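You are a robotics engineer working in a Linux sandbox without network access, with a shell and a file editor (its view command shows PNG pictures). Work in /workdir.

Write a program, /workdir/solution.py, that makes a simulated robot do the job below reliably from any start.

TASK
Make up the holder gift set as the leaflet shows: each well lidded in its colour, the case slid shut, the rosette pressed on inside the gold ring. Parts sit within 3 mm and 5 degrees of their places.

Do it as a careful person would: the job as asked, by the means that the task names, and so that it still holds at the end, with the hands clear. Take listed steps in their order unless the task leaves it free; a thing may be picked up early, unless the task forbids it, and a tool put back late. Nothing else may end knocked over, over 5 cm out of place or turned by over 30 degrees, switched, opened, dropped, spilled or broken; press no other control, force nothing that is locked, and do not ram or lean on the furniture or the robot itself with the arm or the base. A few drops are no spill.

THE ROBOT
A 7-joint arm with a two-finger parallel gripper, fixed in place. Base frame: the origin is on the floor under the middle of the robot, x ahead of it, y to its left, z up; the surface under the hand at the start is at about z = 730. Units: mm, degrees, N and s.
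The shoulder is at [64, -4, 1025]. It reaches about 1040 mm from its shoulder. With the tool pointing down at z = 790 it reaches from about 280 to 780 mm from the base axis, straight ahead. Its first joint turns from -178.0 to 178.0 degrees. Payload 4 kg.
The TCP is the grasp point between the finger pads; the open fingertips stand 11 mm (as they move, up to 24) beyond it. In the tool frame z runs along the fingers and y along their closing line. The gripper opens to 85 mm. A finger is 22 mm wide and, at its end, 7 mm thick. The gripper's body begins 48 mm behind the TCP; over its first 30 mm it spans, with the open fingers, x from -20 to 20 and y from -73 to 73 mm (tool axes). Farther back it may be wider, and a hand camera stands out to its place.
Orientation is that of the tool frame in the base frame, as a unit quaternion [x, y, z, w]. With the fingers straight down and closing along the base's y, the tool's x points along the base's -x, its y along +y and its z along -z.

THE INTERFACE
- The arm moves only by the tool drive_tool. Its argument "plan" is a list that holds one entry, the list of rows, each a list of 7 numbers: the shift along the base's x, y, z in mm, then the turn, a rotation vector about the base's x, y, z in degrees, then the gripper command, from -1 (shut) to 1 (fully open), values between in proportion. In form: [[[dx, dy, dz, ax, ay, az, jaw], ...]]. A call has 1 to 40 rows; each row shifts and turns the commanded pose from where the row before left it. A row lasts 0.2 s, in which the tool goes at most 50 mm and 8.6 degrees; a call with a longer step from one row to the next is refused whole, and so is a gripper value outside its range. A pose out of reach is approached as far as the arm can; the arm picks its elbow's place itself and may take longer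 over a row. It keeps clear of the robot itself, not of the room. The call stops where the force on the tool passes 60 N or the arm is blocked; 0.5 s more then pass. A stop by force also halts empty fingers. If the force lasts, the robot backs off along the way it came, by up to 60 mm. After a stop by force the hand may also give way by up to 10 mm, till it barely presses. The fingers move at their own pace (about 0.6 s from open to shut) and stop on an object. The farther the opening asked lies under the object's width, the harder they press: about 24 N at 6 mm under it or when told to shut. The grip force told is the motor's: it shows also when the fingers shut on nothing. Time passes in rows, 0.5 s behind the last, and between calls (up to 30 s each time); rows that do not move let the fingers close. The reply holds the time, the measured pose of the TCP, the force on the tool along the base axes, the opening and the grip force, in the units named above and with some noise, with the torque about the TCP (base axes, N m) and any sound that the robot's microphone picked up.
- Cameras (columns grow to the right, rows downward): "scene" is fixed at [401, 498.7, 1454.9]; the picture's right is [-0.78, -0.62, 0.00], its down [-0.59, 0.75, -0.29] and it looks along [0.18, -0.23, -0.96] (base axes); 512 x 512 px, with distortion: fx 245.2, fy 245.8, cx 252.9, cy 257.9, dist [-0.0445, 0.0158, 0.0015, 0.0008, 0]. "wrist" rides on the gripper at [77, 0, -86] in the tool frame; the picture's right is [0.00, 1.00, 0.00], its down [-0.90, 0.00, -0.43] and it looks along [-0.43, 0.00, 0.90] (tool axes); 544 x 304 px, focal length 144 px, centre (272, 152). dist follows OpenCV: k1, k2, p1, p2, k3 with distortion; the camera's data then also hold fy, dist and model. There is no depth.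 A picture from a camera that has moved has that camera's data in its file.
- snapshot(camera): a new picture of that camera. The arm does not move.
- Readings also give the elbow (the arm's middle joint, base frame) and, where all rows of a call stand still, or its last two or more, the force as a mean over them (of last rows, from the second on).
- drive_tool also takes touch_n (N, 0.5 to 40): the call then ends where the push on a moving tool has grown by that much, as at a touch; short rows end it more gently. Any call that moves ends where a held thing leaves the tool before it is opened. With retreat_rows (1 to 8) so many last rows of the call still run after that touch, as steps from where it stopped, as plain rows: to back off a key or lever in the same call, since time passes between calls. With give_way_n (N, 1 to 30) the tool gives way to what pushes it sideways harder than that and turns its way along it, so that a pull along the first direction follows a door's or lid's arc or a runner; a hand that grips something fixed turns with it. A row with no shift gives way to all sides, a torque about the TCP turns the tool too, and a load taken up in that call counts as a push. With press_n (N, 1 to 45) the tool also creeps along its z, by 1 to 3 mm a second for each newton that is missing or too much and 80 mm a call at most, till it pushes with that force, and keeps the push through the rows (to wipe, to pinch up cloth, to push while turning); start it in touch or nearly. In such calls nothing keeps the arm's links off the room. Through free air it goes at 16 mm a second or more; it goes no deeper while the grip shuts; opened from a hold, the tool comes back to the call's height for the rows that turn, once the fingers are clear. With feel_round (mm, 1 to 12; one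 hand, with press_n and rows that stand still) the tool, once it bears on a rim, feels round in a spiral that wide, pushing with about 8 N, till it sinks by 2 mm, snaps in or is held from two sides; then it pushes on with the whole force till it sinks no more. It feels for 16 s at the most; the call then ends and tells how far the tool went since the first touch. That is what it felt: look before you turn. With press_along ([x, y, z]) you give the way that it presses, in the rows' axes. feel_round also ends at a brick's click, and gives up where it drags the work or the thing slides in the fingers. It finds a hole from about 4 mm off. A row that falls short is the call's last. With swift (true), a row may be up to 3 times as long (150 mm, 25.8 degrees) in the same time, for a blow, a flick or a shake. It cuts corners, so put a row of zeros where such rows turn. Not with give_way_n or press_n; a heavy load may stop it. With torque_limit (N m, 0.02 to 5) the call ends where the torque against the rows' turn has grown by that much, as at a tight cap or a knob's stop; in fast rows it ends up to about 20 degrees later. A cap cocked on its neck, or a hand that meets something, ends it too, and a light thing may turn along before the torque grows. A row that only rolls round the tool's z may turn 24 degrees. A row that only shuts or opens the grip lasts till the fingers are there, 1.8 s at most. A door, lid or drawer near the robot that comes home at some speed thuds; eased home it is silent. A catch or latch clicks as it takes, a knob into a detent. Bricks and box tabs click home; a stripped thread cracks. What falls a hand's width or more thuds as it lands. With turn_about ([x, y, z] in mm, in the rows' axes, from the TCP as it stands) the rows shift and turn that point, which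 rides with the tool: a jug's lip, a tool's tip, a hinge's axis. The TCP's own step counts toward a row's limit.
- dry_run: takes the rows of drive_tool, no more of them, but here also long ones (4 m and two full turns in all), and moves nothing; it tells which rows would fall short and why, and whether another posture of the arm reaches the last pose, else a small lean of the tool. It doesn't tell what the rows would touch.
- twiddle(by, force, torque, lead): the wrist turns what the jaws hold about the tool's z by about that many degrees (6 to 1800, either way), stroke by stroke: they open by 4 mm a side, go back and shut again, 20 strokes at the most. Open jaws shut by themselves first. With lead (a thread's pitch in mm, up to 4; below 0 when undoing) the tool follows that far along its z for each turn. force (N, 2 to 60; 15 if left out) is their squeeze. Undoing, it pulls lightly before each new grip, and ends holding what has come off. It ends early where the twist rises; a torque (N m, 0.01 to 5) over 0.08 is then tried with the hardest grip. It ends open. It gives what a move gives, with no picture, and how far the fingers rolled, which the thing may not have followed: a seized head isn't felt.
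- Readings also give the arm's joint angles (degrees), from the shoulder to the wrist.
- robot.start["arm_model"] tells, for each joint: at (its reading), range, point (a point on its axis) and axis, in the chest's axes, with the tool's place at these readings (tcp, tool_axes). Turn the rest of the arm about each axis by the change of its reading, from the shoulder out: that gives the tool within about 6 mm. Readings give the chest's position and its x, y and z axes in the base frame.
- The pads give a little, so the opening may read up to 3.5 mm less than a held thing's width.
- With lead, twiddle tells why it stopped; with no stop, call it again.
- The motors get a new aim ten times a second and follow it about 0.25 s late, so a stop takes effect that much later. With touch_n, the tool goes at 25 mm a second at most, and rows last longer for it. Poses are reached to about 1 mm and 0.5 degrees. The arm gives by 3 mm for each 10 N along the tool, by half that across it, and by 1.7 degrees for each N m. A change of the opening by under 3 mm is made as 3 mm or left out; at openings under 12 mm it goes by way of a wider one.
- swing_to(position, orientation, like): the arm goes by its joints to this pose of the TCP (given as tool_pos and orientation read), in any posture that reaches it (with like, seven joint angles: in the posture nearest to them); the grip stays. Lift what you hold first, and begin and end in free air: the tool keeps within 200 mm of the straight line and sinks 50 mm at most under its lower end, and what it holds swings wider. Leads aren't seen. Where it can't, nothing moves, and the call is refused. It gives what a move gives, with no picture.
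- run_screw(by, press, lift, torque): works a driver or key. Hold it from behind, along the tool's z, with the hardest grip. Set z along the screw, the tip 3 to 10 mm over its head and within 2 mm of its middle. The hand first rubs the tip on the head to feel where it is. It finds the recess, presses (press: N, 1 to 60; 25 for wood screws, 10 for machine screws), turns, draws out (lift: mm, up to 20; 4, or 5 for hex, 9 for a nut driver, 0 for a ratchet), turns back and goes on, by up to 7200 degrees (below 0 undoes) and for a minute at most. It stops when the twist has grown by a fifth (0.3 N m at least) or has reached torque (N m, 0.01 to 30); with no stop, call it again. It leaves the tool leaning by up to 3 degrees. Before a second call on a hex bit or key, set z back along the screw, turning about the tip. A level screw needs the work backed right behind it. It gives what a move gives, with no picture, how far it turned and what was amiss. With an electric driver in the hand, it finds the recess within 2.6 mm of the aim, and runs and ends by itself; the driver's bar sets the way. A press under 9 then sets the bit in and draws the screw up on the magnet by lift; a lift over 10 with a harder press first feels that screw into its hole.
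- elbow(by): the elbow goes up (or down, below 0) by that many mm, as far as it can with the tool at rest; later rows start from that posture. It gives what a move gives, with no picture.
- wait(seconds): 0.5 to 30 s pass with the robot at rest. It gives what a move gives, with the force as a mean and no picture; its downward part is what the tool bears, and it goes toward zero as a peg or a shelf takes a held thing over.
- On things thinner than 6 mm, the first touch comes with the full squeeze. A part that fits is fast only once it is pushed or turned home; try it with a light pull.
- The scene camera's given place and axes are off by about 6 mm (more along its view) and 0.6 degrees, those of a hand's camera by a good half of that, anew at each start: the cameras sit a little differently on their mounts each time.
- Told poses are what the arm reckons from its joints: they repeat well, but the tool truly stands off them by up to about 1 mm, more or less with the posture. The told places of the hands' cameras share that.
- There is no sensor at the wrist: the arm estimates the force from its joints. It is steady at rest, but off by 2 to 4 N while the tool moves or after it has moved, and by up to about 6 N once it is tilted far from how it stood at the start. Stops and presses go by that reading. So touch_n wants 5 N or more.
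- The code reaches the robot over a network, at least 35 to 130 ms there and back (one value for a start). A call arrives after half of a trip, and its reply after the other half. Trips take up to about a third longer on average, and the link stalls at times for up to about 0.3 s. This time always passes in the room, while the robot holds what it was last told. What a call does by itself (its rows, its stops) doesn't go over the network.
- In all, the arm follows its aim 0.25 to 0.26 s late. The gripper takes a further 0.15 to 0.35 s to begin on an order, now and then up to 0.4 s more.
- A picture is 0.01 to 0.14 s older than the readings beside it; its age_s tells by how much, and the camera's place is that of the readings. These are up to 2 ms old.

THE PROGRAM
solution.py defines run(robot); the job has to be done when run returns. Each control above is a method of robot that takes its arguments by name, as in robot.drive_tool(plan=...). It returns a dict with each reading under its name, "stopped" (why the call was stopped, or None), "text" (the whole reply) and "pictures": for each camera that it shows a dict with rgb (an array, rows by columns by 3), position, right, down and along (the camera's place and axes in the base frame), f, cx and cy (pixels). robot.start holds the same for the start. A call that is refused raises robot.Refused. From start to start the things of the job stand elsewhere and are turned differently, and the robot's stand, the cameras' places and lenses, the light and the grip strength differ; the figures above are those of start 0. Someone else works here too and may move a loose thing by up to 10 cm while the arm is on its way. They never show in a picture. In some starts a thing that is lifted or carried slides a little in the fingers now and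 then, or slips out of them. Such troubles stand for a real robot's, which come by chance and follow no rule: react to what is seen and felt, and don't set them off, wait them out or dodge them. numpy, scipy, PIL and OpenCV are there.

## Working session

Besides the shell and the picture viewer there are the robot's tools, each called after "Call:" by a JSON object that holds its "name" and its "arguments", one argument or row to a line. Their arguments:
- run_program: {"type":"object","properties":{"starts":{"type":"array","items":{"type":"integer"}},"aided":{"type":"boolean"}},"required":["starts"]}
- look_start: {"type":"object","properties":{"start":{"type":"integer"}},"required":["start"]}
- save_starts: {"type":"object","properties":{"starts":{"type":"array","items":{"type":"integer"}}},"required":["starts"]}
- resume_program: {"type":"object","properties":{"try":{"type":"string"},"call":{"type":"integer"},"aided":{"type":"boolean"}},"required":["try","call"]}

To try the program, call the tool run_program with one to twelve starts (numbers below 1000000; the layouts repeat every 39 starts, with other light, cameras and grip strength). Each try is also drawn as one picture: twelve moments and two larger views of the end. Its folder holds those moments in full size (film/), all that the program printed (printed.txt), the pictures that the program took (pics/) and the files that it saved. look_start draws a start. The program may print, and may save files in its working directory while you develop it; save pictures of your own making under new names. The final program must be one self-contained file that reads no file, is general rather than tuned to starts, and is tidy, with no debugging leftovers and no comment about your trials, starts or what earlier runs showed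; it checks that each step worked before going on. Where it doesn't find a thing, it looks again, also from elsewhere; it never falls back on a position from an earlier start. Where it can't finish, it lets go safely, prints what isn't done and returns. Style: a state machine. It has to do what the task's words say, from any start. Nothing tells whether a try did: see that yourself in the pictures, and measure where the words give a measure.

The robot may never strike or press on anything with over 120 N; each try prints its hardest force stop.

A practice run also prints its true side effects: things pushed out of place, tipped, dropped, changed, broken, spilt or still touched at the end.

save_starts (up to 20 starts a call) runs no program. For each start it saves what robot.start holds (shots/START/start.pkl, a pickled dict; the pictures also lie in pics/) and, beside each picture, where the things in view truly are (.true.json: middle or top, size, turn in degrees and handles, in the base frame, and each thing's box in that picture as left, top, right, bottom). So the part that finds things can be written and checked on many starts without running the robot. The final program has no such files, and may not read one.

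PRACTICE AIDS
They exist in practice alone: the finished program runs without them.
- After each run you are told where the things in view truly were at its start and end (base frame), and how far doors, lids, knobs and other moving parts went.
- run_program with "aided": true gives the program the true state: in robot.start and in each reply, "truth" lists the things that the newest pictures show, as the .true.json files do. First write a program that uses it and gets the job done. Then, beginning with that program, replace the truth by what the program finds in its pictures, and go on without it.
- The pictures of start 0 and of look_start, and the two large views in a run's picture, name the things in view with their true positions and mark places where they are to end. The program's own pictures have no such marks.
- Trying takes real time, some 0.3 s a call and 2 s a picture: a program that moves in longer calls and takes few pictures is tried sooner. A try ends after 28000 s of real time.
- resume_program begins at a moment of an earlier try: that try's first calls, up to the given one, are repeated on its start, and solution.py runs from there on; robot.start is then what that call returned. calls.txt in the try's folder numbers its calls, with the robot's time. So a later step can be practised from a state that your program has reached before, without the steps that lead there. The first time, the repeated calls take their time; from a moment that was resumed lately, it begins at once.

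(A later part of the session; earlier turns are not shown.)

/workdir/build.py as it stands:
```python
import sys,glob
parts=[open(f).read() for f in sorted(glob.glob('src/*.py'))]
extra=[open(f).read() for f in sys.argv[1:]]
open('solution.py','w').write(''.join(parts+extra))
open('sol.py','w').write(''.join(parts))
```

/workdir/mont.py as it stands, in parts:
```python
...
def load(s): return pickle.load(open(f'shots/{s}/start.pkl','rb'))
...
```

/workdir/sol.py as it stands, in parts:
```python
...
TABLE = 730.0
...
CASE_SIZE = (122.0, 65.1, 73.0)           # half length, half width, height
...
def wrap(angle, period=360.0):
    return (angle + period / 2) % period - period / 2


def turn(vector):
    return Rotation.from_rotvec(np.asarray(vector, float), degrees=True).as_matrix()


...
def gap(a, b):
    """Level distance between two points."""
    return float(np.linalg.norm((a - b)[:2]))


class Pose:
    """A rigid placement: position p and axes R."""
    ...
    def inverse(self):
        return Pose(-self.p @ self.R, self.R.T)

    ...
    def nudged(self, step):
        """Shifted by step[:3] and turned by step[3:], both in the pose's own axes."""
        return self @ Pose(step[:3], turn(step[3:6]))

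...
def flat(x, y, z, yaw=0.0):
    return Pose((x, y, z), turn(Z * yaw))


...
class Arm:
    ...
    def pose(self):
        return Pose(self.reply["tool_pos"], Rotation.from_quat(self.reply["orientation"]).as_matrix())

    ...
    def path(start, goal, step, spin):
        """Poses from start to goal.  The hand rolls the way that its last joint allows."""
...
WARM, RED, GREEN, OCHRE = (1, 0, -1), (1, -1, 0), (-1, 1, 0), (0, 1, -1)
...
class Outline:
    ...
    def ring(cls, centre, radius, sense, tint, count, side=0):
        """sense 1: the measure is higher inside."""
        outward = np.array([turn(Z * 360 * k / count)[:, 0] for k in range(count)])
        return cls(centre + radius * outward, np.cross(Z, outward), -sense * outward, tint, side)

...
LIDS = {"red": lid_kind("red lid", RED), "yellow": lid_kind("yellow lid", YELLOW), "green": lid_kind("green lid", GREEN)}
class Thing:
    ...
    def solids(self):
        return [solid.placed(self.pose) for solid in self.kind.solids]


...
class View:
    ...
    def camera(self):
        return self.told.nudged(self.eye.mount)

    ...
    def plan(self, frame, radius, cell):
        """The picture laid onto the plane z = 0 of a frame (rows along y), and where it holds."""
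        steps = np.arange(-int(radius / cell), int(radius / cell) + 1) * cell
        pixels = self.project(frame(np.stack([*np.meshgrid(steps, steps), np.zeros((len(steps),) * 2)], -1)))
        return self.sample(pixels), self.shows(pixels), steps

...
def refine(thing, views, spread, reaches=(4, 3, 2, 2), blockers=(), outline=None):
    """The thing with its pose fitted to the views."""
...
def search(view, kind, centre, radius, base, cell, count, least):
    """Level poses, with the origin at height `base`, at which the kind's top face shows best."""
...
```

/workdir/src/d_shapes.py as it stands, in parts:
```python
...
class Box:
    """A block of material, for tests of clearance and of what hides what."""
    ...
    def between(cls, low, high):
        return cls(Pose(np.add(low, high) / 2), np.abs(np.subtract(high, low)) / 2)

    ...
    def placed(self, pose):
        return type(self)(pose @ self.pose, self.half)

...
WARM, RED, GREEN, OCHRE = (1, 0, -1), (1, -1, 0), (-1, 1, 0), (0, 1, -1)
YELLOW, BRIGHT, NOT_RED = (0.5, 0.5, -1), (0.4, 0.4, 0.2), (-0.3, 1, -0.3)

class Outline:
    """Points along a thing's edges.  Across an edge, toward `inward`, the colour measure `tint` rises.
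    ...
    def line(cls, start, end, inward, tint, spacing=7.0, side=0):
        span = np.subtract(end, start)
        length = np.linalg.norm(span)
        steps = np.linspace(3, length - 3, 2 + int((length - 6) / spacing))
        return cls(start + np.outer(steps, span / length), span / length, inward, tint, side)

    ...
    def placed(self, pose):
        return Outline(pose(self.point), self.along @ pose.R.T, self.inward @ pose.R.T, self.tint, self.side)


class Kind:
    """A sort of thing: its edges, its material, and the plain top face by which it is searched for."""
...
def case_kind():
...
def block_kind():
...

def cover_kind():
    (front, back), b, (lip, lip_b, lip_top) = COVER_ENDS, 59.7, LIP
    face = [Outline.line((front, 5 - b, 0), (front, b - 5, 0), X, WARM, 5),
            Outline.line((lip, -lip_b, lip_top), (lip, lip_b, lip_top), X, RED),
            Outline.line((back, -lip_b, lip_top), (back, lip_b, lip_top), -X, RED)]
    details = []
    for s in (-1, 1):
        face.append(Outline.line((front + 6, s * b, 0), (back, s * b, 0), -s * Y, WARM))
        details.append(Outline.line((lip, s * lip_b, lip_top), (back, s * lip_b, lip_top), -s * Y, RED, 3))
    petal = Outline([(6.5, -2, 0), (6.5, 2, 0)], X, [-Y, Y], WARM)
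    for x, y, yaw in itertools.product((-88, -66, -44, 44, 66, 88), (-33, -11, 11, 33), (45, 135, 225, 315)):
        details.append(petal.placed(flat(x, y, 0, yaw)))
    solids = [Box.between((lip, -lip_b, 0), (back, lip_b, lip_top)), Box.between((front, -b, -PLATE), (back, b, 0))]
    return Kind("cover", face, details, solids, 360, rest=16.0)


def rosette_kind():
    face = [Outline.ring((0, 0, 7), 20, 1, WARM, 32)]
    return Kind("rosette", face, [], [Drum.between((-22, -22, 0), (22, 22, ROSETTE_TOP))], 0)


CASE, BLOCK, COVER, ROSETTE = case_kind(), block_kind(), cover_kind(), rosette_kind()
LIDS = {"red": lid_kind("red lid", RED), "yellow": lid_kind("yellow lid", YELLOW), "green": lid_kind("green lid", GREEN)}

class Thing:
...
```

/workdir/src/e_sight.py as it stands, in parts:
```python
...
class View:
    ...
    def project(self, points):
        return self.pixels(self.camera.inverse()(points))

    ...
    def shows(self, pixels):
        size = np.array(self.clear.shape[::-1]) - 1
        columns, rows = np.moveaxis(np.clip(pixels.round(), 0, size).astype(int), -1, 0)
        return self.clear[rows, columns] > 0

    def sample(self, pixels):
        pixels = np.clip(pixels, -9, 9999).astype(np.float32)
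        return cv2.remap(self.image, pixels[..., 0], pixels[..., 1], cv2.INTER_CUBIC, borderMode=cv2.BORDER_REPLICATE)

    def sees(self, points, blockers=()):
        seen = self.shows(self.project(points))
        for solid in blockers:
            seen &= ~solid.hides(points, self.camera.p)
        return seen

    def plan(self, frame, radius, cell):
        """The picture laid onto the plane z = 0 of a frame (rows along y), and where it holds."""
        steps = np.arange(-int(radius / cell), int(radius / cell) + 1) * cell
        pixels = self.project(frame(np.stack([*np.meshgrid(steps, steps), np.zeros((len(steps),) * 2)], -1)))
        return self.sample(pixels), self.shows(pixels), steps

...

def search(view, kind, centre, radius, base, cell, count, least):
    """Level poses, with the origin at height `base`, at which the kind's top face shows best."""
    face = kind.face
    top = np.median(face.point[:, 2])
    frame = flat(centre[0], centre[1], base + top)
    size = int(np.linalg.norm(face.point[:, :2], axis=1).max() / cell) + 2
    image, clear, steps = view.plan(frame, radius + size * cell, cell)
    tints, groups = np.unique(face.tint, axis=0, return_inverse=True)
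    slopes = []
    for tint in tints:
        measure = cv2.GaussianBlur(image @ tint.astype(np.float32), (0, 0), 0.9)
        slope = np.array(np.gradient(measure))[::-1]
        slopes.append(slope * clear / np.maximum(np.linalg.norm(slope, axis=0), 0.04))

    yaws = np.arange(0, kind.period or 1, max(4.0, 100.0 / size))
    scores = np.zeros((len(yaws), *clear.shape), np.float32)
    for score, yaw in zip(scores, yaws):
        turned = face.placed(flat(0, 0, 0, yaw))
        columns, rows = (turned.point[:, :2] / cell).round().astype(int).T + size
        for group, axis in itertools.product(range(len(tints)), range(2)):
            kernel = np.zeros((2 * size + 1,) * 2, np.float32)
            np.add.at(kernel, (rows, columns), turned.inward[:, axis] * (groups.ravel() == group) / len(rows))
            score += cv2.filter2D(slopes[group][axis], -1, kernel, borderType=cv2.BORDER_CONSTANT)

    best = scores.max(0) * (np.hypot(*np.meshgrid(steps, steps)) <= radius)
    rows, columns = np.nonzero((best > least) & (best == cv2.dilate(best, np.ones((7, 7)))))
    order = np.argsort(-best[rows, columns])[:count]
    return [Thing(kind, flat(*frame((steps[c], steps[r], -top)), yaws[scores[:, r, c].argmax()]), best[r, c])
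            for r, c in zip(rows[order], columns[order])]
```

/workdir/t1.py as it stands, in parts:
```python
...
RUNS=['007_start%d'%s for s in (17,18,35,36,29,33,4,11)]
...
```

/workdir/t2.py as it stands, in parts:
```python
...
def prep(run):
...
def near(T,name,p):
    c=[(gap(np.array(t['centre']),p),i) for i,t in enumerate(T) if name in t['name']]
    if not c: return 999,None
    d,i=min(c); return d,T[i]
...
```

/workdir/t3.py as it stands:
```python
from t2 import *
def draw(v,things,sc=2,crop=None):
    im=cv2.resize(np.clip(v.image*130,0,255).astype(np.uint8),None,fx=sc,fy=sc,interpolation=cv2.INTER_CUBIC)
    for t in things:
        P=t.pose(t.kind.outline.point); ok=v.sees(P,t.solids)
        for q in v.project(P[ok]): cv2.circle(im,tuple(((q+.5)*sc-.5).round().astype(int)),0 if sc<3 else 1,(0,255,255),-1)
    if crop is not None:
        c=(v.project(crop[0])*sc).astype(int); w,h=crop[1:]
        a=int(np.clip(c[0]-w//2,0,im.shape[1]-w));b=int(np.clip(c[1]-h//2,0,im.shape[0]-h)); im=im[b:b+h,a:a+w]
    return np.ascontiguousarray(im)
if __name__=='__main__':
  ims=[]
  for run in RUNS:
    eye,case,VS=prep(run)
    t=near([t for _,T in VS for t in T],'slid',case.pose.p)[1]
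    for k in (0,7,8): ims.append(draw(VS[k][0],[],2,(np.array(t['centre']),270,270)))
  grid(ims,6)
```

View /workdir/view/v.png

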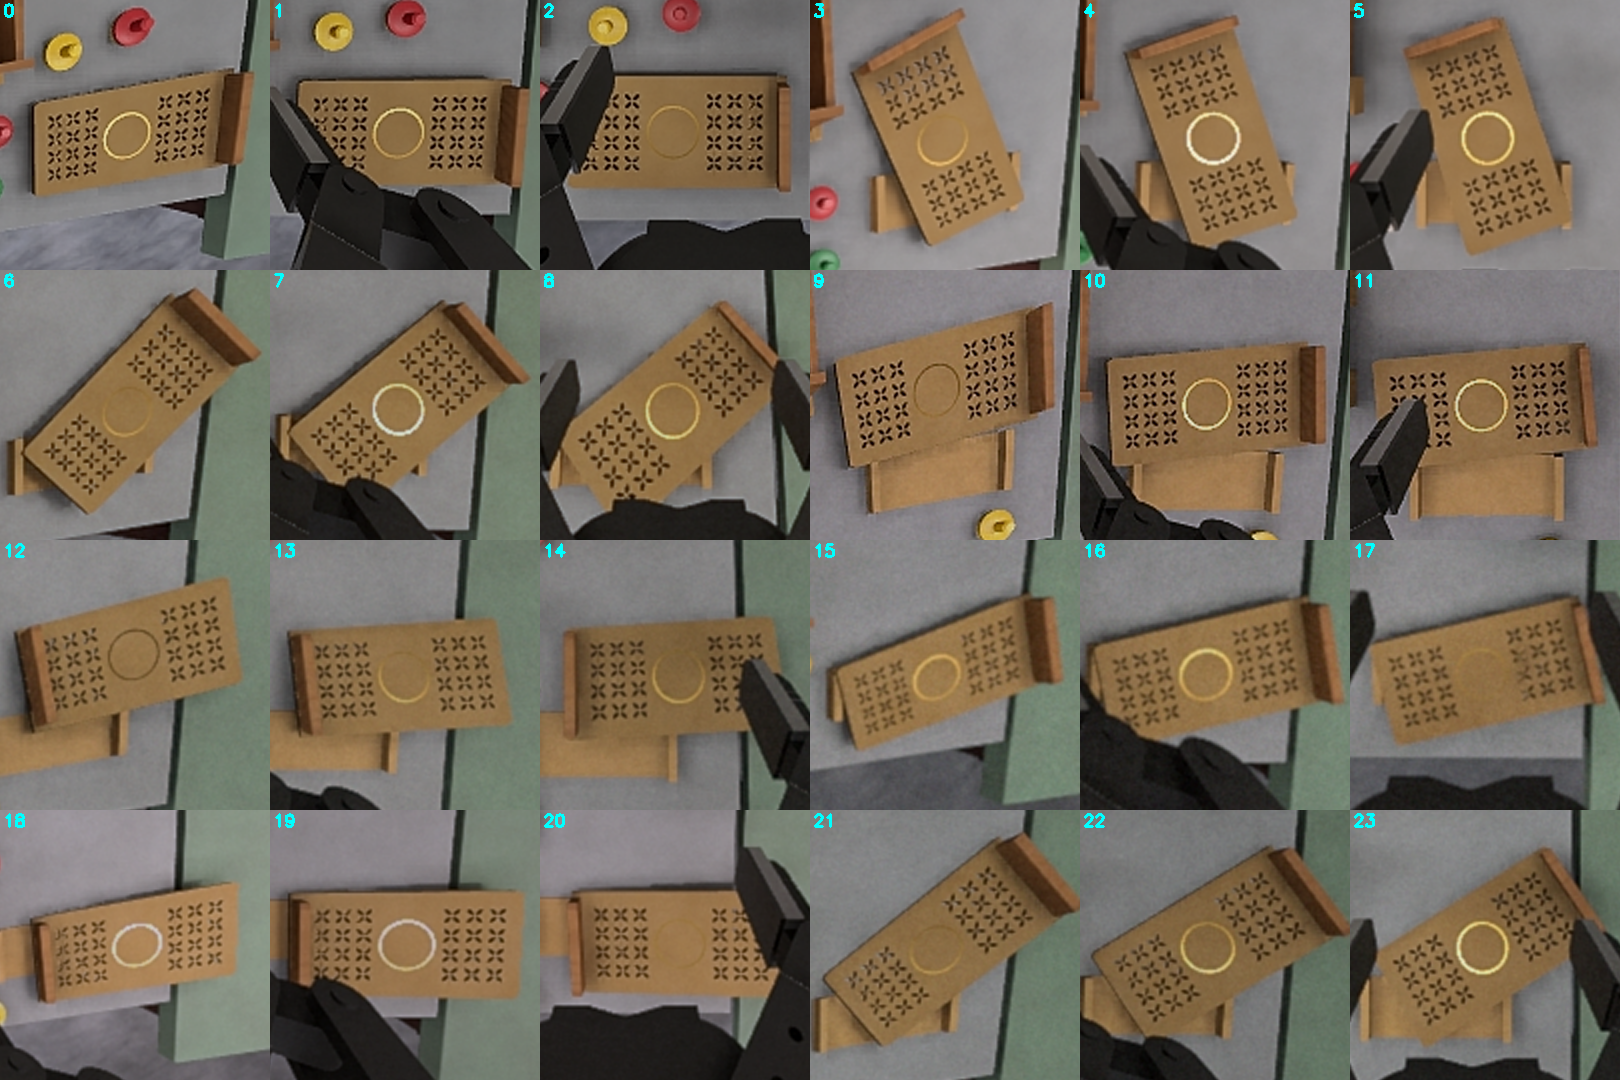

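```bash
cd /workdir; python3 - <<'EOF'
s=open('/workdir/src/d_shapes.py').read()
s=s.replace("""    for x, y, yaw in itertools.product((-88, -66, -44, 44, 66, 88), (-33, -11, 11, 33), (45, 135, 225, 315)):
        details.append(petal.placed(flat(x, y, 0, yaw)))
""","""    details += [petal.placed(pose) for pose in PETALS]
""")
s=s.replace("""def cover_kind():""","""PETALS = [flat(x, y, 0, yaw) for x in (-88, -66, -44, 44, 66, 88) for y in (-33, -11, 11, 33) for yaw in (45, 135, 225, 315)]


def cover_kind():""")
open('/workdir/src/d_shapes.py','w').write(s)
EOF
cat > src/f_find.py <<'EOF'


# ---------------------------------------------------------------- finding things

def fretwork(cell):
    """How the cover's plate looks from above, roughly."""
    xs, ys = (np.arange(-int(half / cell), int(half / cell) + 1) * cell for half in (102, 48))
    points = np.array([(x, y, 0) for y in ys for x in xs])
    holes = sum(np.exp(-(((petal.inverse()(points) - (6.5, 0, 0)) / (4.5, 2.6, 1)) ** 2).sum(1)) for petal in PETALS)
    return -holes.reshape(len(ys), len(xs)).astype(np.float32)


FRETWORK_CELL = 1.5
FRETWORK = fretwork(FRETWORK_CELL)


def match_fretwork(view, cover, slack):
    """The cover, slid in its own plane by up to `slack` to where the fretwork agrees best; scored by that."""
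    image, clear, steps = view.plan(cover.pose, 102 + slack, FRETWORK_CELL)
    measure = image @ np.float32((0.8, 0.2, -0.7))
    margin = (len(steps) - len(FRETWORK)) // 2 - int(slack / FRETWORK_CELL)
    weight = clear.astype(np.float32)
    mean = cv2.GaussianBlur(measure * weight, (0, 0), 14) / (cv2.GaussianBlur(weight, (0, 0), 14) + 1e-3)
    scores = cv2.matchTemplate(((measure - mean) * weight)[margin:-margin], FRETWORK, cv2.TM_CCOEFF_NORMED)
    _, score, _, where = cv2.minMaxLoc(scores)
    shift = (where - (np.array(scores.shape[::-1]) - 1) / 2) * FRETWORK_CELL
    return Thing(COVER, cover.pose.nudged([*shift, 0, 0, 0, 0]), score)


def settle_cover(cover, view, blockers):
    """Fit a roughly known cover: by its rim, then by its fretwork, which also scores it."""
    cover = refine(cover, [view], (15, 15, 6, 4, 4, 5), (7, 5, 4, 3), blockers, COVER.face)
    cover = match_fretwork(view, cover, 24)
    if cover.score > 0.12:
        cover = refine(cover, [view], (4, 4, 5, 3, 3, 2), (3, 2, 2, 1.5), blockers)
    return match_fretwork(view, cover, 0)


def find_covers(view, centre, radius, blockers):
    guesses = search(view, COVER, centre, radius, COVER.rest, 4.0, 4, 0.4)
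    guesses += [Thing(COVER, guess.pose @ flat(0, 0, 0, 180)) for guess in guesses]
    covers = [settle_cover(guess, view, blockers) for guess in guesses]
    return covers
EOF
python3 build.py
cat > t4.py <<'EOF'
from t2 import *
from multiprocessing import Pool
def one(run):
    cv2.setNumThreads(1)
    eye,case,VS=prep(run); allT=[t for _,T in VS for t in T]; rows=[]
    for k,(v,T) in enumerate(VS):
        if k in (2,5): continue
        for r in find_covers(v,v.camera.p,450,case.solids):
            d,t=near(allT,'slid',r.pose((4.6,0,0)))
            fs=refine(r,[v],(.01,0,0,0,0,0),(2,),case.solids,COVER.face).score
            rows.append((d<8 and abs(wrap(r.pose.yaw-t['yaw']))<10,r.score,fs,d,wrap(r.pose.yaw-t['yaw']),gap(v.camera.p,r.pose.p),int(run[9:]),k,r.pose.tilt,t['tilt'],r.pose.p[2]))
    return rows
if __name__=='__main__':
    R=np.array(sum(Pool(2).map(one,RUNS),[]));np.set_printoptions(suppress=True,linewidth=150)
    g=R[R[:,0]>0];b=R[R[:,0]==0]
    _,i=np.unique(g[:,6]*100+g[:,7],return_index=True);print(g[i].round(2))
    print(b[np.argsort(-b[:,1])[:16]].round(2))
EOF
export OMP_NUM_THREADS=1 OPENBLAS_NUM_THREADS=1; time python3 t4.py
```

```text
[[  1.     0.7    0.97   1.25  -0.1  391.8    4.     0.     4.6    5.   750.19]
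 [  1.     0.78   0.95   1.6   -0.24 398.82   4.     1.     4.45   5.   749.92]
 [  1.     0.75   0.9    1.23  -0.09 396.47   4.     7.     4.55   5.   750.05]
 [  1.     0.78   0.76   1.45  -0.52 342.34  11.     7.     6.61   7.   742.35]
 [  1.     0.84   0.89   1.21  -0.05 433.8   17.     0.     0.11   0.   747.05]
 [  1.     0.72   0.82   1.47   0.01 319.05  17.     1.     0.31   0.   747.27]
 [  1.     0.71   0.83   1.98  -0.07 317.    17.     7.     0.48   0.   748.55]
 [  1.     0.79   0.94   0.23   0.52 365.01  18.     0.     3.09   3.   740.98]
 [  1.     0.83   0.93   1.66   0.47 287.85  18.     1.     3.14   3.   742.57]
 [  1.     0.55   0.98   0.47   0.55 308.83  18.     3.     3.29   3.   740.9 ]
 [  1.     0.81   0.95   1.07   0.39 304.52  18.     4.     3.21   3.   742.07]
 [  1.     0.81   0.93   1.25   0.25 286.58  18.     7.     3.31   3.   741.93]
 [  1.     0.68   0.78   0.27  -0.04 101.66  18.     8.     2.4    3.   741.16]
 [  1.     0.84   0.8    1.55  -0.49 464.32  29.     0.     6.95   7.   741.29]
 [  1.     0.87   0.75   1.81  -0.48 376.42  29.     1.     6.89   7.   741.19]
 [  1.     0.86   0.77   1.95  -0.52 376.5   29.     7.     6.94   7.   741.64]
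 [  1.     0.69   0.8    0.94  -0.53  65.45  29.     8.     7.72   7.   741.18]
 [  1.     0.59   0.8    2.77  -0.25 344.12  33.     1.     0.62   0.   747.83]
 [  1.     0.71   0.84   2.46  -0.14 172.02  33.     8.     1.19   0.   747.24]
 [  1.     0.52   0.79   7.56  -0.54 336.38  35.     1.     5.45   5.   749.8 ]
 [  1.     0.57   0.77   1.77  -1.74 339.05  35.     7.     6.84   5.   748.25]
 [  1.     0.87   0.78   1.8    0.03 328.9   36.     0.     3.41   4.   740.69]
 [  1.     0.86   0.75   2.3    0.05 282.68  36.     1.     3.64   4.   741.96]
 [  1.     0.85   0.71   3.38   0.05 292.01  36.     4.     3.72   4.   742.49]
 [  1.     0.86   0.78   2.34   0.09 280.53  36.     7.     3.58   4.   741.92]
 [  1.     0.72   0.77   1.72   0.06  76.25  36.     8.     3.58   4.   742.06]]
[[   0.      0.87    0.42    8.4   179.54  376.54   29.      1.      7.06    7.    741.06]
 [   0.      0.87    0.42    8.47  179.53  376.6    29.      1.      7.08    7.    741.  ]
 [   0.      0.85    0.53    9.5   179.95  434.46   17.      0.      0.2     0.    746.62]
 [   0.      0.83    0.43    7.83  179.57  463.51   29.      0.      7.09    7.    742.07]
 [   0.      0.83    0.62    8.78  179.34  377.47   29.      7.      7.11    7.    741.26]
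 [   0.      0.82    0.53    7.64 -179.35  285.83   18.      1.      2.95    3.    744.85]
 [   0.      0.81    0.51   11.26  179.3   341.52   11.      1.      6.52    7.    743.17]
 [   0.      0.81    0.51    8.08 -179.58  304.01   18.      4.      3.15    3.    742.46]
 [   0.      0.72    0.38   10.48 -179.91   76.25   36.      8.      3.2     4.    741.78]
 [   0.      0.69    0.43    8.25  179.54   65.43   29.      8.      8.03    7.    740.32]
 [   0.      0.67    0.64    9.08  179.41  400.29    4.      1.      3.59    5.    748.99]
 [   0.      0.67    0.56   10.2   179.7   173.87   33.      8.      1.64    0.    743.05]
 [   0.      0.66    0.42    9.77 -179.86  102.     18.      8.      1.87    3.    739.39]
 [   0.      0.63    0.66    9.33  179.46  398.04    4.      7.      3.88    5.    748.23]
 [   0.      0.59    0.61   12.76  179.34  343.05   33.      1.      0.36    0.    748.88]
 [   0.      0.58    0.6     3.54  178.58  372.22   29.      7.      8.45    7.    742.08]]
real	0m49.692s
user	1m35.893s
sys	0m0.212s
```

```bash
cd /workdir; python3 - <<'EOF'
s=open('/workdir/src/d_shapes.py').read()
s=s.replace('''CASE, BLOCK, COVER, ROSETTE = case_kind(), block_kind(), cover_kind(), rosette_kind()
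''','''def leaflet_kind():
    """A sheet on a stand; its origin is the middle of its foot, and it leans back along y."""
    face = [Outline.line((-210, 0, 0), (210, 0, 0), Y, WHITE)]
    details = [Outline.line((s * 210, 0, 0), SHEET((s * 210, 297, 0)), -s * X, WHITE) for s in (-1, 1)]
    return Kind("leaflet", face, details, [Box.between((-212, 0, -30), (212, 297, 0)).placed(SHEET)], 360)


SHEET = Pose(R=turn(X * 63))
CASE, BLOCK, COVER, ROSETTE, LEAFLET = case_kind(), block_kind(), cover_kind(), rosette_kind(), leaflet_kind()
CASE_BULK = Box.between((-CASE_SIZE[0], -CASE_SIZE[1], 0), CASE_SIZE)
''')
s=s.replace("YELLOW, BRIGHT, NOT_RED = (0.5, 0.5, -1), (0.4, 0.4, 0.2), (-0.3, 1, -0.3)","YELLOW, BRIGHT, WHITE, NOT_RED = (0.5, 0.5, -1), (0.4, 0.4, 0.2), (0, 0.3, 0.7), (-0.3, 1, -0.3)")
open('/workdir/src/d_shapes.py','w').write(s)
s=open('/workdir/src/e_sight.py').read()
s=s.replace('''    def plan(self, frame, radius, cell):''','''    def colours(self, points, blockers=()):
        """The colours at those of the points that are in view."""
        return self.sample(self.project(points)[None])[0][self.sees(points, blockers)]

    def plan(self, frame, radius, cell, blockers=()):''')
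s=s.replace('''        pixels = self.project(frame(np.stack([*np.meshgrid(steps, steps), np.zeros((len(steps),) * 2)], -1)))
        return self.sample(pixels), self.shows(pixels), steps''','''        points = frame(np.stack([*np.meshgrid(steps, steps), np.zeros((len(steps),) * 2)], -1))
        return self.sample(self.project(points)), self.sees(points.reshape(-1, 3), blockers).reshape(points.shape[:2]), steps''')
s=s.replace("def search(view, kind, centre, radius, base, cell, count, least):","def search(view, kind, centre, radius, base, cell, count, least, blockers=()):")
s=s.replace("view.plan(frame, radius + size * cell, cell)","view.plan(frame, radius + size * cell, cell, blockers)")
open('/workdir/src/e_sight.py','w').write(s)
EOF
python3 build.py
cat > t5.py <<'EOF'
from t3 import *
from multiprocessing import Pool
def one(run):
    cv2.setNumThreads(1)
    eye,case,VS=prep(run); allT=[t for _,T in VS for t in T]; rows=[]
    t=near(allT,'leaf',case.pose.p)[1]; L=flat(*t['centre'][:2],730,t['yaw'])@flat(0,-96.5,0)
    for k,(v,T) in enumerate(VS):
        if k not in (0,1,5,6,7,8,9): continue
        for c in search(v,LEAFLET,v.camera.p,700,TABLE,6.0,12,0.3,[CASE_BULK.placed(case.pose)]):
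            pts=c.pose(SHEET([(x,y,0) for x in range(-200,201,10) for y in (12,20)]))
            col=v.colours(pts); out=v.colours(c.pose([(x,-15,0) for x in range(-200,201,10)]))
            if len(col)<8 or len(out)<5: continue
            w=np.median(col.min(1)); o=np.median(out.mean(1))
            if w<1.0: continue
            r=refine(c,[v],(40,8,0,0,0,4),(8,6,4,3,2),case.solids)
            rel=L.inverse()@r.pose
            rows.append((int(run[9:]),k,c.score,r.score,w,o,*rel.p[:2],rel.yaw))
    return rows
if __name__=='__main__':
    R=np.array(sum(Pool(2).map(one,RUNS),[]));np.set_printoptions(suppress=True,linewidth=150,threshold=99999)
    R=R[(R[:,3]>.45)]
    m=(np.abs(R[:,7])<15)&(np.abs(R[:,8])<3)
    print(len(R),m.sum());print(np.percentile(R[m],[0,10,50,90,100],axis=0).round(2));print(R[~m&(R[:,4]>1.05)].round(2)[:70])
    print(sorted(set((int(a),int(b)) for a,b in R[m][:,:2])))
EOF
export OMP_NUM_THREADS=1 OPENBLAS_NUM_THREADS=1; time python3 t5.py
```

```text
193 48
[[  4.     0.     0.79   0.57   1.02   0.73 -44.48  -2.31  -0.43]
 [  4.     1.     0.9    0.71   1.16   0.82 -10.68   1.23  -0.34]
 [ 29.     6.     0.98   0.88   1.28   0.87   0.12   3.28  -0.11]
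 [ 36.     9.     1.     0.96   1.36   0.96   7.75   4.64   0.38]
 [ 36.     9.     1.     1.     1.43   1.01  64.98   4.84   0.51]]
[[  17.      5.      1.      0.71    1.22    0.85 -782.32 -113.47    6.06]
 [  17.      5.      0.99    0.73    1.44    0.63 -756.6     4.08  155.03]
 [  17.      5.      0.99    0.73    1.45    0.63 -795.59   22.22  154.98]
 [  17.      5.      0.99    0.7     1.44    0.64 -775.41   12.83  155.  ]
 [  17.      5.      0.99    0.67    1.41    0.47  -39.21  151.38 -137.84]
 [  17.      5.      0.99    0.72    1.41    0.47  -18.65  169.97 -137.82]
 [  17.      6.      0.91    0.76    1.28    0.81 -744.6  -104.56    6.  ]
 [  17.      8.      0.7     0.5     1.42    0.69  -23.88  119.95   -1.44]
 [  17.      9.      1.      0.69    1.47    0.96  167.76  319.12   97.68]
 [  17.      9.      1.      0.69    1.48    0.93  179.72  230.68   97.77]
 [  17.      9.      1.      0.7     1.47    0.94  172.41  284.82   97.73]
 [  17.      9.      0.96    0.65    1.48    1.51  -37.1   162.15   -1.46]
 [  17.      9.      0.95    0.65    1.48    1.51 -115.48  166.57    0.23]
 [  17.      9.      0.95    0.75    1.48    1.51 -106.46  166.63    0.25]
 [  17.      9.      0.94    0.66    1.48    1.51 -161.7   166.38    0.27]
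 [  18.      0.      0.86    0.7     1.19    0.97  161.58 -363.41    3.96]
 [  18.      0.      0.86    0.73    1.2     0.94  186.45 -361.68    3.97]
 [  18.      0.      0.86    0.61    1.07    0.94   83.52 -368.83    4.  ]
 [  18.      0.      0.86    0.77    1.19    0.97  218.16 -359.46    3.97]
 [  18.      5.      1.      0.73    1.31    0.75 -773.43   -6.37    3.98]
 [  18.      5.      1.      0.74    1.42    0.53   22.34  131.45 -150.37]
 [  18.      5.      1.      0.55    1.34    0.66 -782.56  154.27  145.6 ]
 [  18.      5.      1.      0.58    1.36    0.63 -824.65  182.87  145.56]
 [  18.      5.      1.      0.78    1.35    0.65 -858.44  206.2   145.71]
 [  18.      6.      0.95    0.96    1.31    0.81 -779.71   -3.42    4.12]
 [  18.      6.      0.71    0.46    1.42    0.72   29.78   92.51    6.98]
 [  18.      8.      1.      0.52    1.1     0.86  368.83   66.01   93.94]
 [  18.      8.      0.96    0.94    1.55    1.64  -54.66  177.64   -0.09]
 [  18.      8.      0.96    0.9     1.55    1.64 -120.93  177.85   -0.16]
 [  18.      8.      0.92    0.59    1.11    0.89  375.1   -23.92   94.06]
 [  18.      8.      0.92    0.65    1.1     0.9   378.17  -65.58   94.27]
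 [  18.      9.      1.      0.65    1.11    0.7   631.25  372.47    4.05]
 [  18.      9.      1.      0.67    1.47    1.01  162.62  398.97   96.74]
 [  18.      9.      1.      0.67    1.48    1.01  169.53  339.8    96.66]
 [  18.      9.      1.      0.88    1.51    1.45 -219.6   539.02   -0.  ]
 [  18.      9.      1.      0.87    1.49    1.45 -154.49  539.04   -0.08]
 [  18.      9.      0.92    0.67    1.49    1.57 -257.62  125.93   -0.12]
 [  18.      9.      0.91    0.6     1.49    1.55 -140.81  125.7    -0.04]
 [  18.      9.      0.9     0.61    1.49    1.57 -176.98  125.77   -0.07]
 [  18.      9.      0.86    0.59    1.47    0.69   -8.45   68.94   -1.48]
 [  35.      5.      1.      0.72    1.24    0.85 -677.57   78.73   -6.99]
 [  35.      5.      1.      0.84    1.36    0.61  -73.52  185.23 -125.59]
 [  35.      5.      1.      0.69    1.37    0.63  -48.62  219.98 -125.58]
 [  35.      5.      1.      0.56    1.37    0.77 -734.54  347.21  132.06]
 [  35.      5.      1.      0.56    1.31    0.77 -700.76  310.84  132.07]
 [  35.      5.      1.      0.46    1.3     0.7  -668.9   276.32  132.07]
 [  35.      8.      1.      0.67    1.08    0.87  477.92  -39.39   82.95]
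 [  35.      8.      0.81    0.98    1.06    0.89  461.6  -171.86   82.96]
 [  35.      8.      0.68    0.51    1.46    0.68  -39.98  135.42    3.47]
 [  35.      9.      1.      0.72    1.39    0.87   72.61  414.09  108.5 ]
 [  35.      9.      1.      0.77    1.4     0.87   61.92  446.05  108.46]
 [  35.      9.      1.      0.7     1.37    0.87  101.46  327.16  108.36]
 [  35.      9.      1.      0.71    1.36    0.86  115.61  284.43  108.3 ]
 [  35.      9.      0.99    0.71    1.34    0.86  130.52  239.53  108.3 ]
 [  35.      9.      0.93    0.71    1.34    1.36 -183.92  202.8     0.24]
 [  35.      9.      0.93    0.67    1.35    1.39 -124.12  203.14    0.28]
 [  36.      5.      1.      0.69    1.34    0.84 -825.97 -127.87    9.24]
 [  36.      5.      1.      0.65    1.45    0.76 -864.77  106.    142.2 ]
 [  36.      5.      1.      0.78    1.48    0.79 -938.13  162.92  142.16]
 [  36.      5.      1.      0.61    1.42    0.71 -780.13   40.43  142.29]
 [  36.      5.      1.      0.8     1.5     0.79 -953.83  175.11  142.16]
 [  36.      5.      1.      0.62    1.42    0.75 -824.15   74.55  142.27]
 [  36.      5.      1.      0.8     1.46    0.79 -889.76  125.4   142.18]
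 [  36.      8.      0.75    0.52    1.51    0.75  -11.8   107.58   -1.44]
 [  36.      8.      0.74    0.48    1.5     0.72    1.73  105.88   -0.88]
 [  36.      9.      1.      0.71    1.48    1.03  225.73  361.76   87.47]
 [  36.      9.      1.      0.66    1.48    0.87  221.36  262.92   87.47]
 [  36.      9.      1.      0.73    1.07    0.66  438.71  356.8     9.08]
 [  36.      9.      0.89    0.69    1.52    1.51 -251.39  144.47    0.56]
 [  36.      9.      0.88    0.49    1.52    1.54 -241.35  143.57    1.24]]
[(4, 0), (4, 1), (4, 5), (4, 6), (4, 7), (4, 8), (4, 9), (11, 1), (11, 6), (11, 7), (11, 8), (11, 9), (17, 1), (17, 6), (17, 7), (17, 8), (17, 9), (18, 1), (18, 6), (18, 7), (29, 1), (29, 6), (29, 7), (29, 8), (29, 9), (33, 0), (33, 1), (33, 5), (33, 6), (33, 7), (33, 8), (33, 9), (35, 1), (35, 6), (35, 7), (35, 8), (35, 9), (36, 1), (36, 6), (36, 7), (36, 8), (36, 9)]
real	0m24.162s
user	0m46.062s
sys	0m0.321s
```

```bash
cd /workdir; cat > lay.py <<'EOF'
from sol import *
import json
def layout(s):
    T=[]
    for c in ('scene','wrist'):
        j=json.load(open(f'shots/{s}/pics/000_{c}.true.json'))
        j=j if isinstance(j,list) else j.get('things',j)
        for t in j:
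            if not any(u['name']==t['name'] and np.allclose(u['centre'],t['centre'],atol=2) for u in T): T.append(t)
    return T
if __name__=='__main__':
  import matplotlib
EOF
python3 - <<'EOF'
import sys; sys.path.insert(0,'/workdir')
import os; os.chdir('/workdir')
from lay import *
print(set(t['name'] for s in range(39) for t in layout(s)))
im=np.full((700,1300,3),255,np.uint8)
def px(p): return (int(650+p[0]),int(400-p[1]))
rows=[]
for s in range(39):
    T=layout(s); c=[t for t in T if 'pres' in t['name']][0]; C=flat(*c['centre'][:2],730,-45).inverse()
    L=[t for t in T if t['name']=='leaflet']
    Ls=[flat(*t['centre'][:2],730,t['yaw'])@flat(0,-96.5,0) for t in L]
    for l in Ls: cv2.line(im,px(C(l((-210,0,0)))),px(C(l((210,0,0)))),(200,200,200),1)
    for t in T:
        col={'wax':(200,150,0),'kno':(255,0,0),'sti':(0,150,0),'sli':(0,0,255)}.get(t['name'][:3])
        if col:
            p=C(np.array(t['centre'],float)); cv2.circle(im,px(p),4,col,-1)
            if t['name'][:3]=='sli': cv2.line(im,px(p),px(C(flat(*t['centre'],t['yaw'])((111,0,0)))),col,1)
            for l in Ls:
                q=l.inverse()(np.array(t['centre'],float))
                if q[1]>-75 and abs(q[0])<330: rows.append((s,t['name'][:3],q[:2].round()))
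cv2.rectangle(im,px((-122,65)),px((122,-65)),(0,0,0),1)
cv2.imwrite('view/v.png',im[...,::-1]); print(rows); print([len(layout(s)) for s in range(39)])
EOF
```

```text
{'narrow ribbon reel', 'waxed holder block', 'wooden collar', 'stick-on rosette', 'presentation case', 'leaflet', 'stop peg', 'knobbed lid', 'sliding fretwork lid'}Traceback (most recent call last):
  File "<stdin>", line 9, in <module>
IndexError: list index out of range
```

View /workdir/view/v.png

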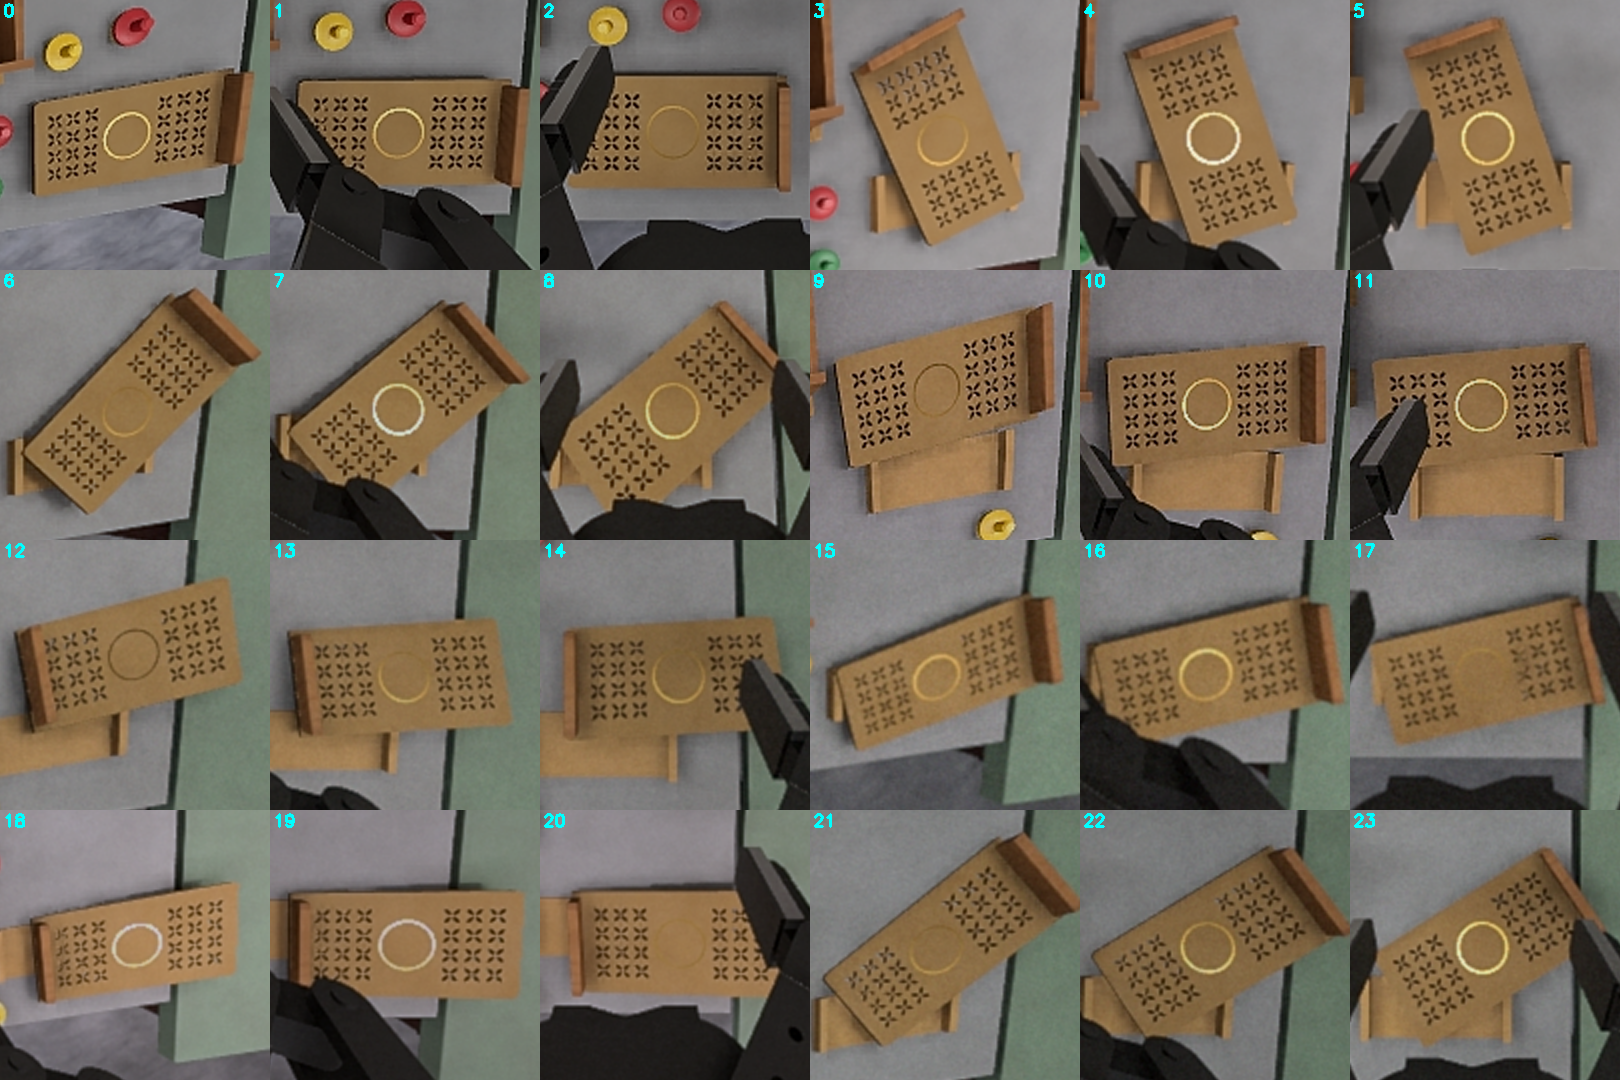

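```bash
cd /workdir; python3 - <<'EOF'
import sys; sys.path.insert(0,'/workdir')
from lay import *
im=np.full((700,1300,3),255,np.uint8)
def px(p): return (int(650+p[0]),int(400-p[1]))
rows=[]
for s in range(39):
    T=layout(s); c=[t for t in T if 'pres' in t['name']]
    if not c: print('no case',s); continue
    c=c[0]; C=flat(*c['centre'][:2],730,-45).inverse()
    L=[t for t in T if t['name']=='leaflet']
    Ls=[flat(*t['centre'][:2],730,t['yaw'])@flat(0,-96.5,0) for t in L]
    for l in Ls: cv2.line(im,px(C(l((-210,0,0)))),px(C(l((210,0,0)))),(200,200,200),1)
    for t in T:
        col={'wax':(200,150,0),'kno':(255,0,0),'sti':(0,150,0),'sli':(0,0,255),'nar':(150,0,150),'woo':(0,150,150)}.get(t['name'][:3])
        if col:
            p=C(np.array(t['centre'],float)); cv2.circle(im,px(p),4,col,-1)
            if t['name'][:3]=='sli': cv2.line(im,px(p),px(C(flat(*t['centre'],t['yaw'])((111,0,0)))),col,1)
            for l in Ls:
                q=l.inverse()(np.array(t['centre'],float))
                if q[1]>-85 and abs(q[0])<330: rows.append((s,t['name'][:3],*q[:2].round().astype(int).tolist()))
cv2.rectangle(im,px((-122,65)),px((122,-65)),(0,0,0),1)
cv2.imwrite('view/v.png',im[...,::-1]); print(rows)
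EOF
```

```text
no case 1
no case 4
no case 5
no case 8
no case 12
no case 14
no case 15
no case 17
no case 24
no case 27
no case 29
no case 30
no case 31
no case 34
no case 35
no case 36
no case 37
[(7, 'sti', -256, -44)]
```

View /workdir/view/v.png

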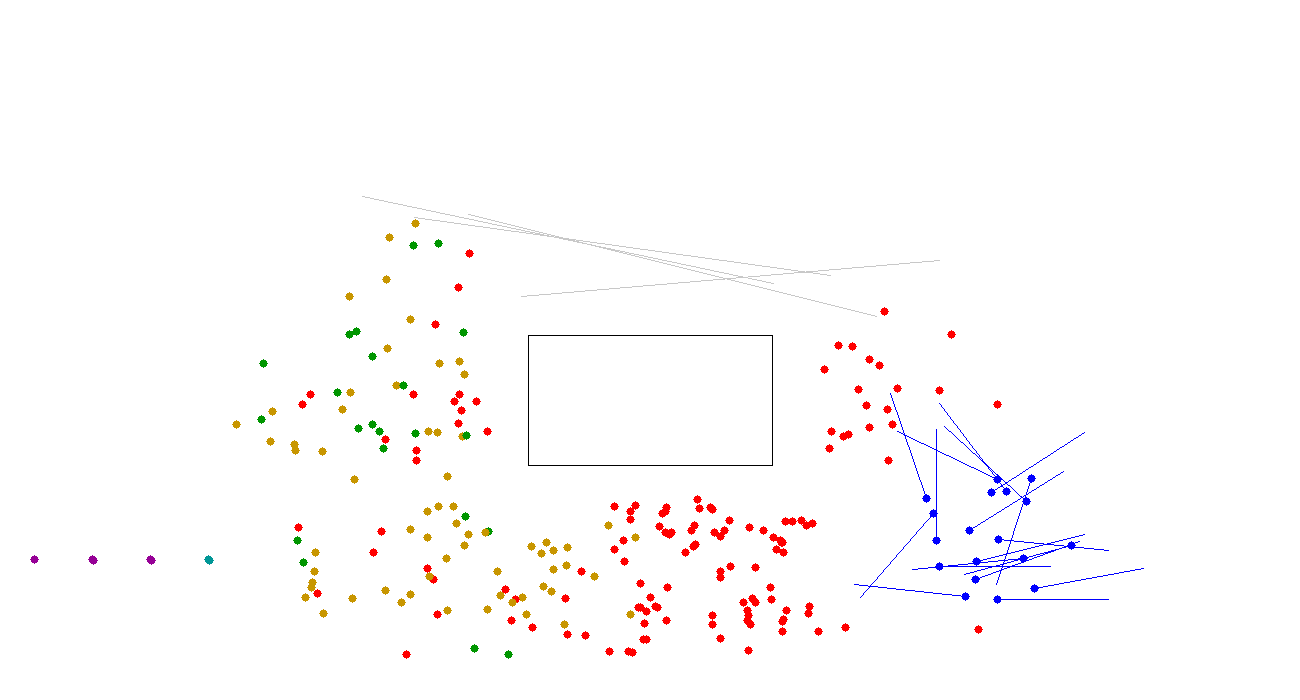

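```bash
cd /workdir; cat > t6.py <<'EOF'
from t3 import *
from multiprocessing import Pool
def hsv(c): return cv2.cvtColor(np.float32(np.maximum(c,0))[None],cv2.COLOR_RGB2HSV)[0]
def rings(rs,z,n=20): return np.concatenate([Outline.ring((0,0,z),r,1,WARM,n).point for r in rs])
def one(run):
    cv2.setNumThreads(1)
    eye,case,VS=prep(run); allT=[t for _,T in VS for t in T]; rows=[];B=[CASE_BULK.placed(case.pose)]
    for k,(v,T) in enumerate(VS):
        for ki,K in enumerate([*LIDS.values(),ROSETTE]):
            for c in search(v,K,v.camera.p,450,TABLE,2.0,14,0.5,B):
                r=refine(c,[v],(5,5,0,0,0,0),(3,2,2),B)
                col=v.colours(r.pose(rings((10,13,16),9.5)),B+(r.solids[:1] if ki<3 else []))
                out=v.colours(r.pose(rings((32,38),0)),B+r.solids)
                if len(col)<20 or len(out)<8: continue
                h=hsv(col);o=hsv(out);hue=wrap(h[:,0]+0,360)
                d,t=near(allT,'knob',r.pose.p);d2,t=near(allT,'stick',r.pose.p)
                rows.append((ki,1 if d<5 else 2 if d2<8 else 0,c.score,r.score,np.median(hue),np.median(h[:,1]),np.median(h[:,2]),np.subtract(*np.percentile(h[:,2],[85,15]))/np.median(h[:,2]),np.mean((o[:,1]<.15)&(o[:,2]>.55)&(o[:,2]<1.2)),min(d,d2),int(run[9:]),k,*case.pose.inverse()(r.pose.p)[:2]))
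    return rows
if __name__=='__main__':
    R=np.array(sum(Pool(2).map(one,RUNS),[]));np.set_printoptions(suppress=True,linewidth=150,threshold=99999)
    for ki,(h0,h1,s0) in enumerate([(-16,10,.4),(40,62,.5),(110,160,.28),(32,50,.55)]):
        Q=R[(R[:,0]==ki)&(R[:,4]>h0)&(R[:,4]<h1)&(R[:,5]>s0)]
        g=Q[:,1]==(2 if ki==3 else 1)
        if ki==3: Q=Q[g|(Q[:,1]==0)]; g=Q[:,1]==2
        print(ki,g.sum(),(~g).sum());print(np.percentile(Q[g][:,2:10],[0,3,50,97,100],axis=0).round(2))
        b=Q[~g&(Q[:,8]>.25)&((Q[:,3]>.6)|(ki==3))]; print(len(b));print(b[np.argsort(-b[:,2])[:12],1:].round(2))
EOF
export OMP_NUM_THREADS=1 OPENBLAS_NUM_THREADS=1; time python3 t6.py
```

```text
0 79 6
[[ 0.57  0.   -2.95  0.52  0.92  0.07  0.71  0.12]
 [ 0.6   0.55 -2.85  0.53  1.08  0.07  0.92  0.28]
 [ 1.    0.96 -2.05  0.61  1.25  0.12  1.    1.24]
 [ 1.    1.   -0.41  0.7   1.43  0.19  1.    3.41]
 [ 1.    1.    0.4   0.71  1.45  0.22  1.    3.55]]
0
[]
1 81 51
[[ 0.56  0.   42.51  0.55  1.22  0.03  0.76  0.11]
 [ 0.65  0.6  42.9   0.59  1.26  0.04  0.83  0.25]
 [ 1.    1.   44.48  0.68  1.46  0.08  1.    0.95]
 [ 1.    1.   46.17  0.81  1.62  0.19  1.    2.05]
 [ 1.    1.   48.7   0.82  1.66  0.19  1.    4.92]]
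22
[[   2.      0.95    0.96   40.99    0.7     0.88    0.52    1.      0.93   29.      0.   -234.44  -32.15]
 [   2.      0.95    0.76   41.03    0.68    0.92    0.84    1.      1.04   18.      6.   -387.5   -20.79]
 [   2.      0.95    0.85   40.82    0.78    0.82    0.31    1.      1.37   35.      0.   -273.72   81.01]
 [   2.      0.95    0.86   42.67    0.6     1.05    0.95    1.      0.86   17.      0.   -251.05  -64.43]
 [   2.      0.94    0.93   43.2     0.52    1.21    0.54    1.      0.4    11.      0.   -278.59  -23.86]
 [   2.      0.94    0.85   41.56    0.61    1.02    0.65    1.      0.33   33.      0.   -186.57   67.43]
 [   2.      0.93    0.83   41.26    0.73    0.8     0.4     1.      0.55   35.      6.   -273.04   81.98]
 [   2.      0.93    0.83   42.59    0.6     1.11    0.73    1.      0.13   11.      1.   -278.4   -24.24]
 [   2.      0.93    0.81   40.9     0.62    1.      0.5     1.      1.19   33.      6.   -186.86   68.39]
 [   2.      0.92    0.78   40.89    0.69    0.85    0.64    0.91    0.39   33.      7.   -187.17   67.06]
 [   2.      0.92    0.76   40.63    0.74    0.78    0.66    0.97    0.25   35.      7.   -272.31   81.74]
 [   2.      0.91    1.     40.12    0.66    0.77    0.61    0.79    1.85   29.      2.   -235.3   -32.54]]
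2 78 2
[[  0.52   0.   121.13   0.29   0.73   0.07   0.68   0.11]
 [  0.62   0.5  127.9    0.34   0.79   0.09   0.89   0.23]
 [  1.     0.88 132.34   0.44   0.91   0.14   1.     0.97]
 [  1.     1.   134.78   0.54   1.07   0.29   1.     2.13]
 [  1.     1.   135.15   0.57   1.12   0.38   1.     4.47]]
0
[]
3 40 89
[[ 0.67  0.   37.86  0.56  0.68  0.38  0.42  0.31]
 [ 0.68  0.   38.06  0.57  0.71  0.4   0.88  0.41]
 [ 0.88  0.   40.64  0.7   0.85  0.61  1.    2.55]
 [ 0.95  0.   42.65  0.81  1.11  0.93  1.    7.56]
 [ 0.95  0.   43.55  0.82  1.15  1.06  1.    7.65]]
21
[[   0.      0.97    0.     46.06    0.8     1.47    0.07    1.      5.06   17.      8.    -50.57 -172.5 ]
 [   0.      0.97    0.     44.87    0.73    1.32    0.15    0.88    6.53   29.      4.    -24.63 -121.3 ]
 [   0.      0.96    0.     44.57    0.78    1.6     0.18    1.      7.6    18.      2.   -222.3  -185.34]
 [   0.      0.9     0.     44.29    0.74    1.29    0.42    0.87    9.91   33.      4.    -21.11 -122.09]
 [   0.      0.81    0.     39.85    0.7     0.82    0.91    0.94    9.2    36.      5.   -240.74  180.  ]
 [   0.      0.77    0.     38.78    0.68    0.76    0.81    0.88   13.47   17.      2.   -264.56  -67.35]
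 [   0.      0.76    0.     38.5     0.73    0.83    0.84    1.      9.55    4.      1.   -220.1    40.32]
 [   0.      0.76    0.     42.7     0.68    1.43    0.25    1.      6.74   36.      7.     83.11 -142.46]
 [   0.      0.75    0.     44.51    0.71    1.35    0.36    1.      8.89   11.      4.    -15.61 -114.33]
 [   0.      0.75    0.     39.17    0.62    0.81    0.42    0.88    9.5    33.      1.   -194.71   72.47]
 [   0.      0.7     0.     39.5     0.71    0.76    0.58    0.85   11.97   17.      4.   -262.59  -69.09]
 [   0.      0.61    0.     42.26    0.68    1.42    0.12    1.      5.04   36.      1.     84.74 -144.22]]
real	0m21.823s
user	0m39.028s
sys	0m2.738s
```

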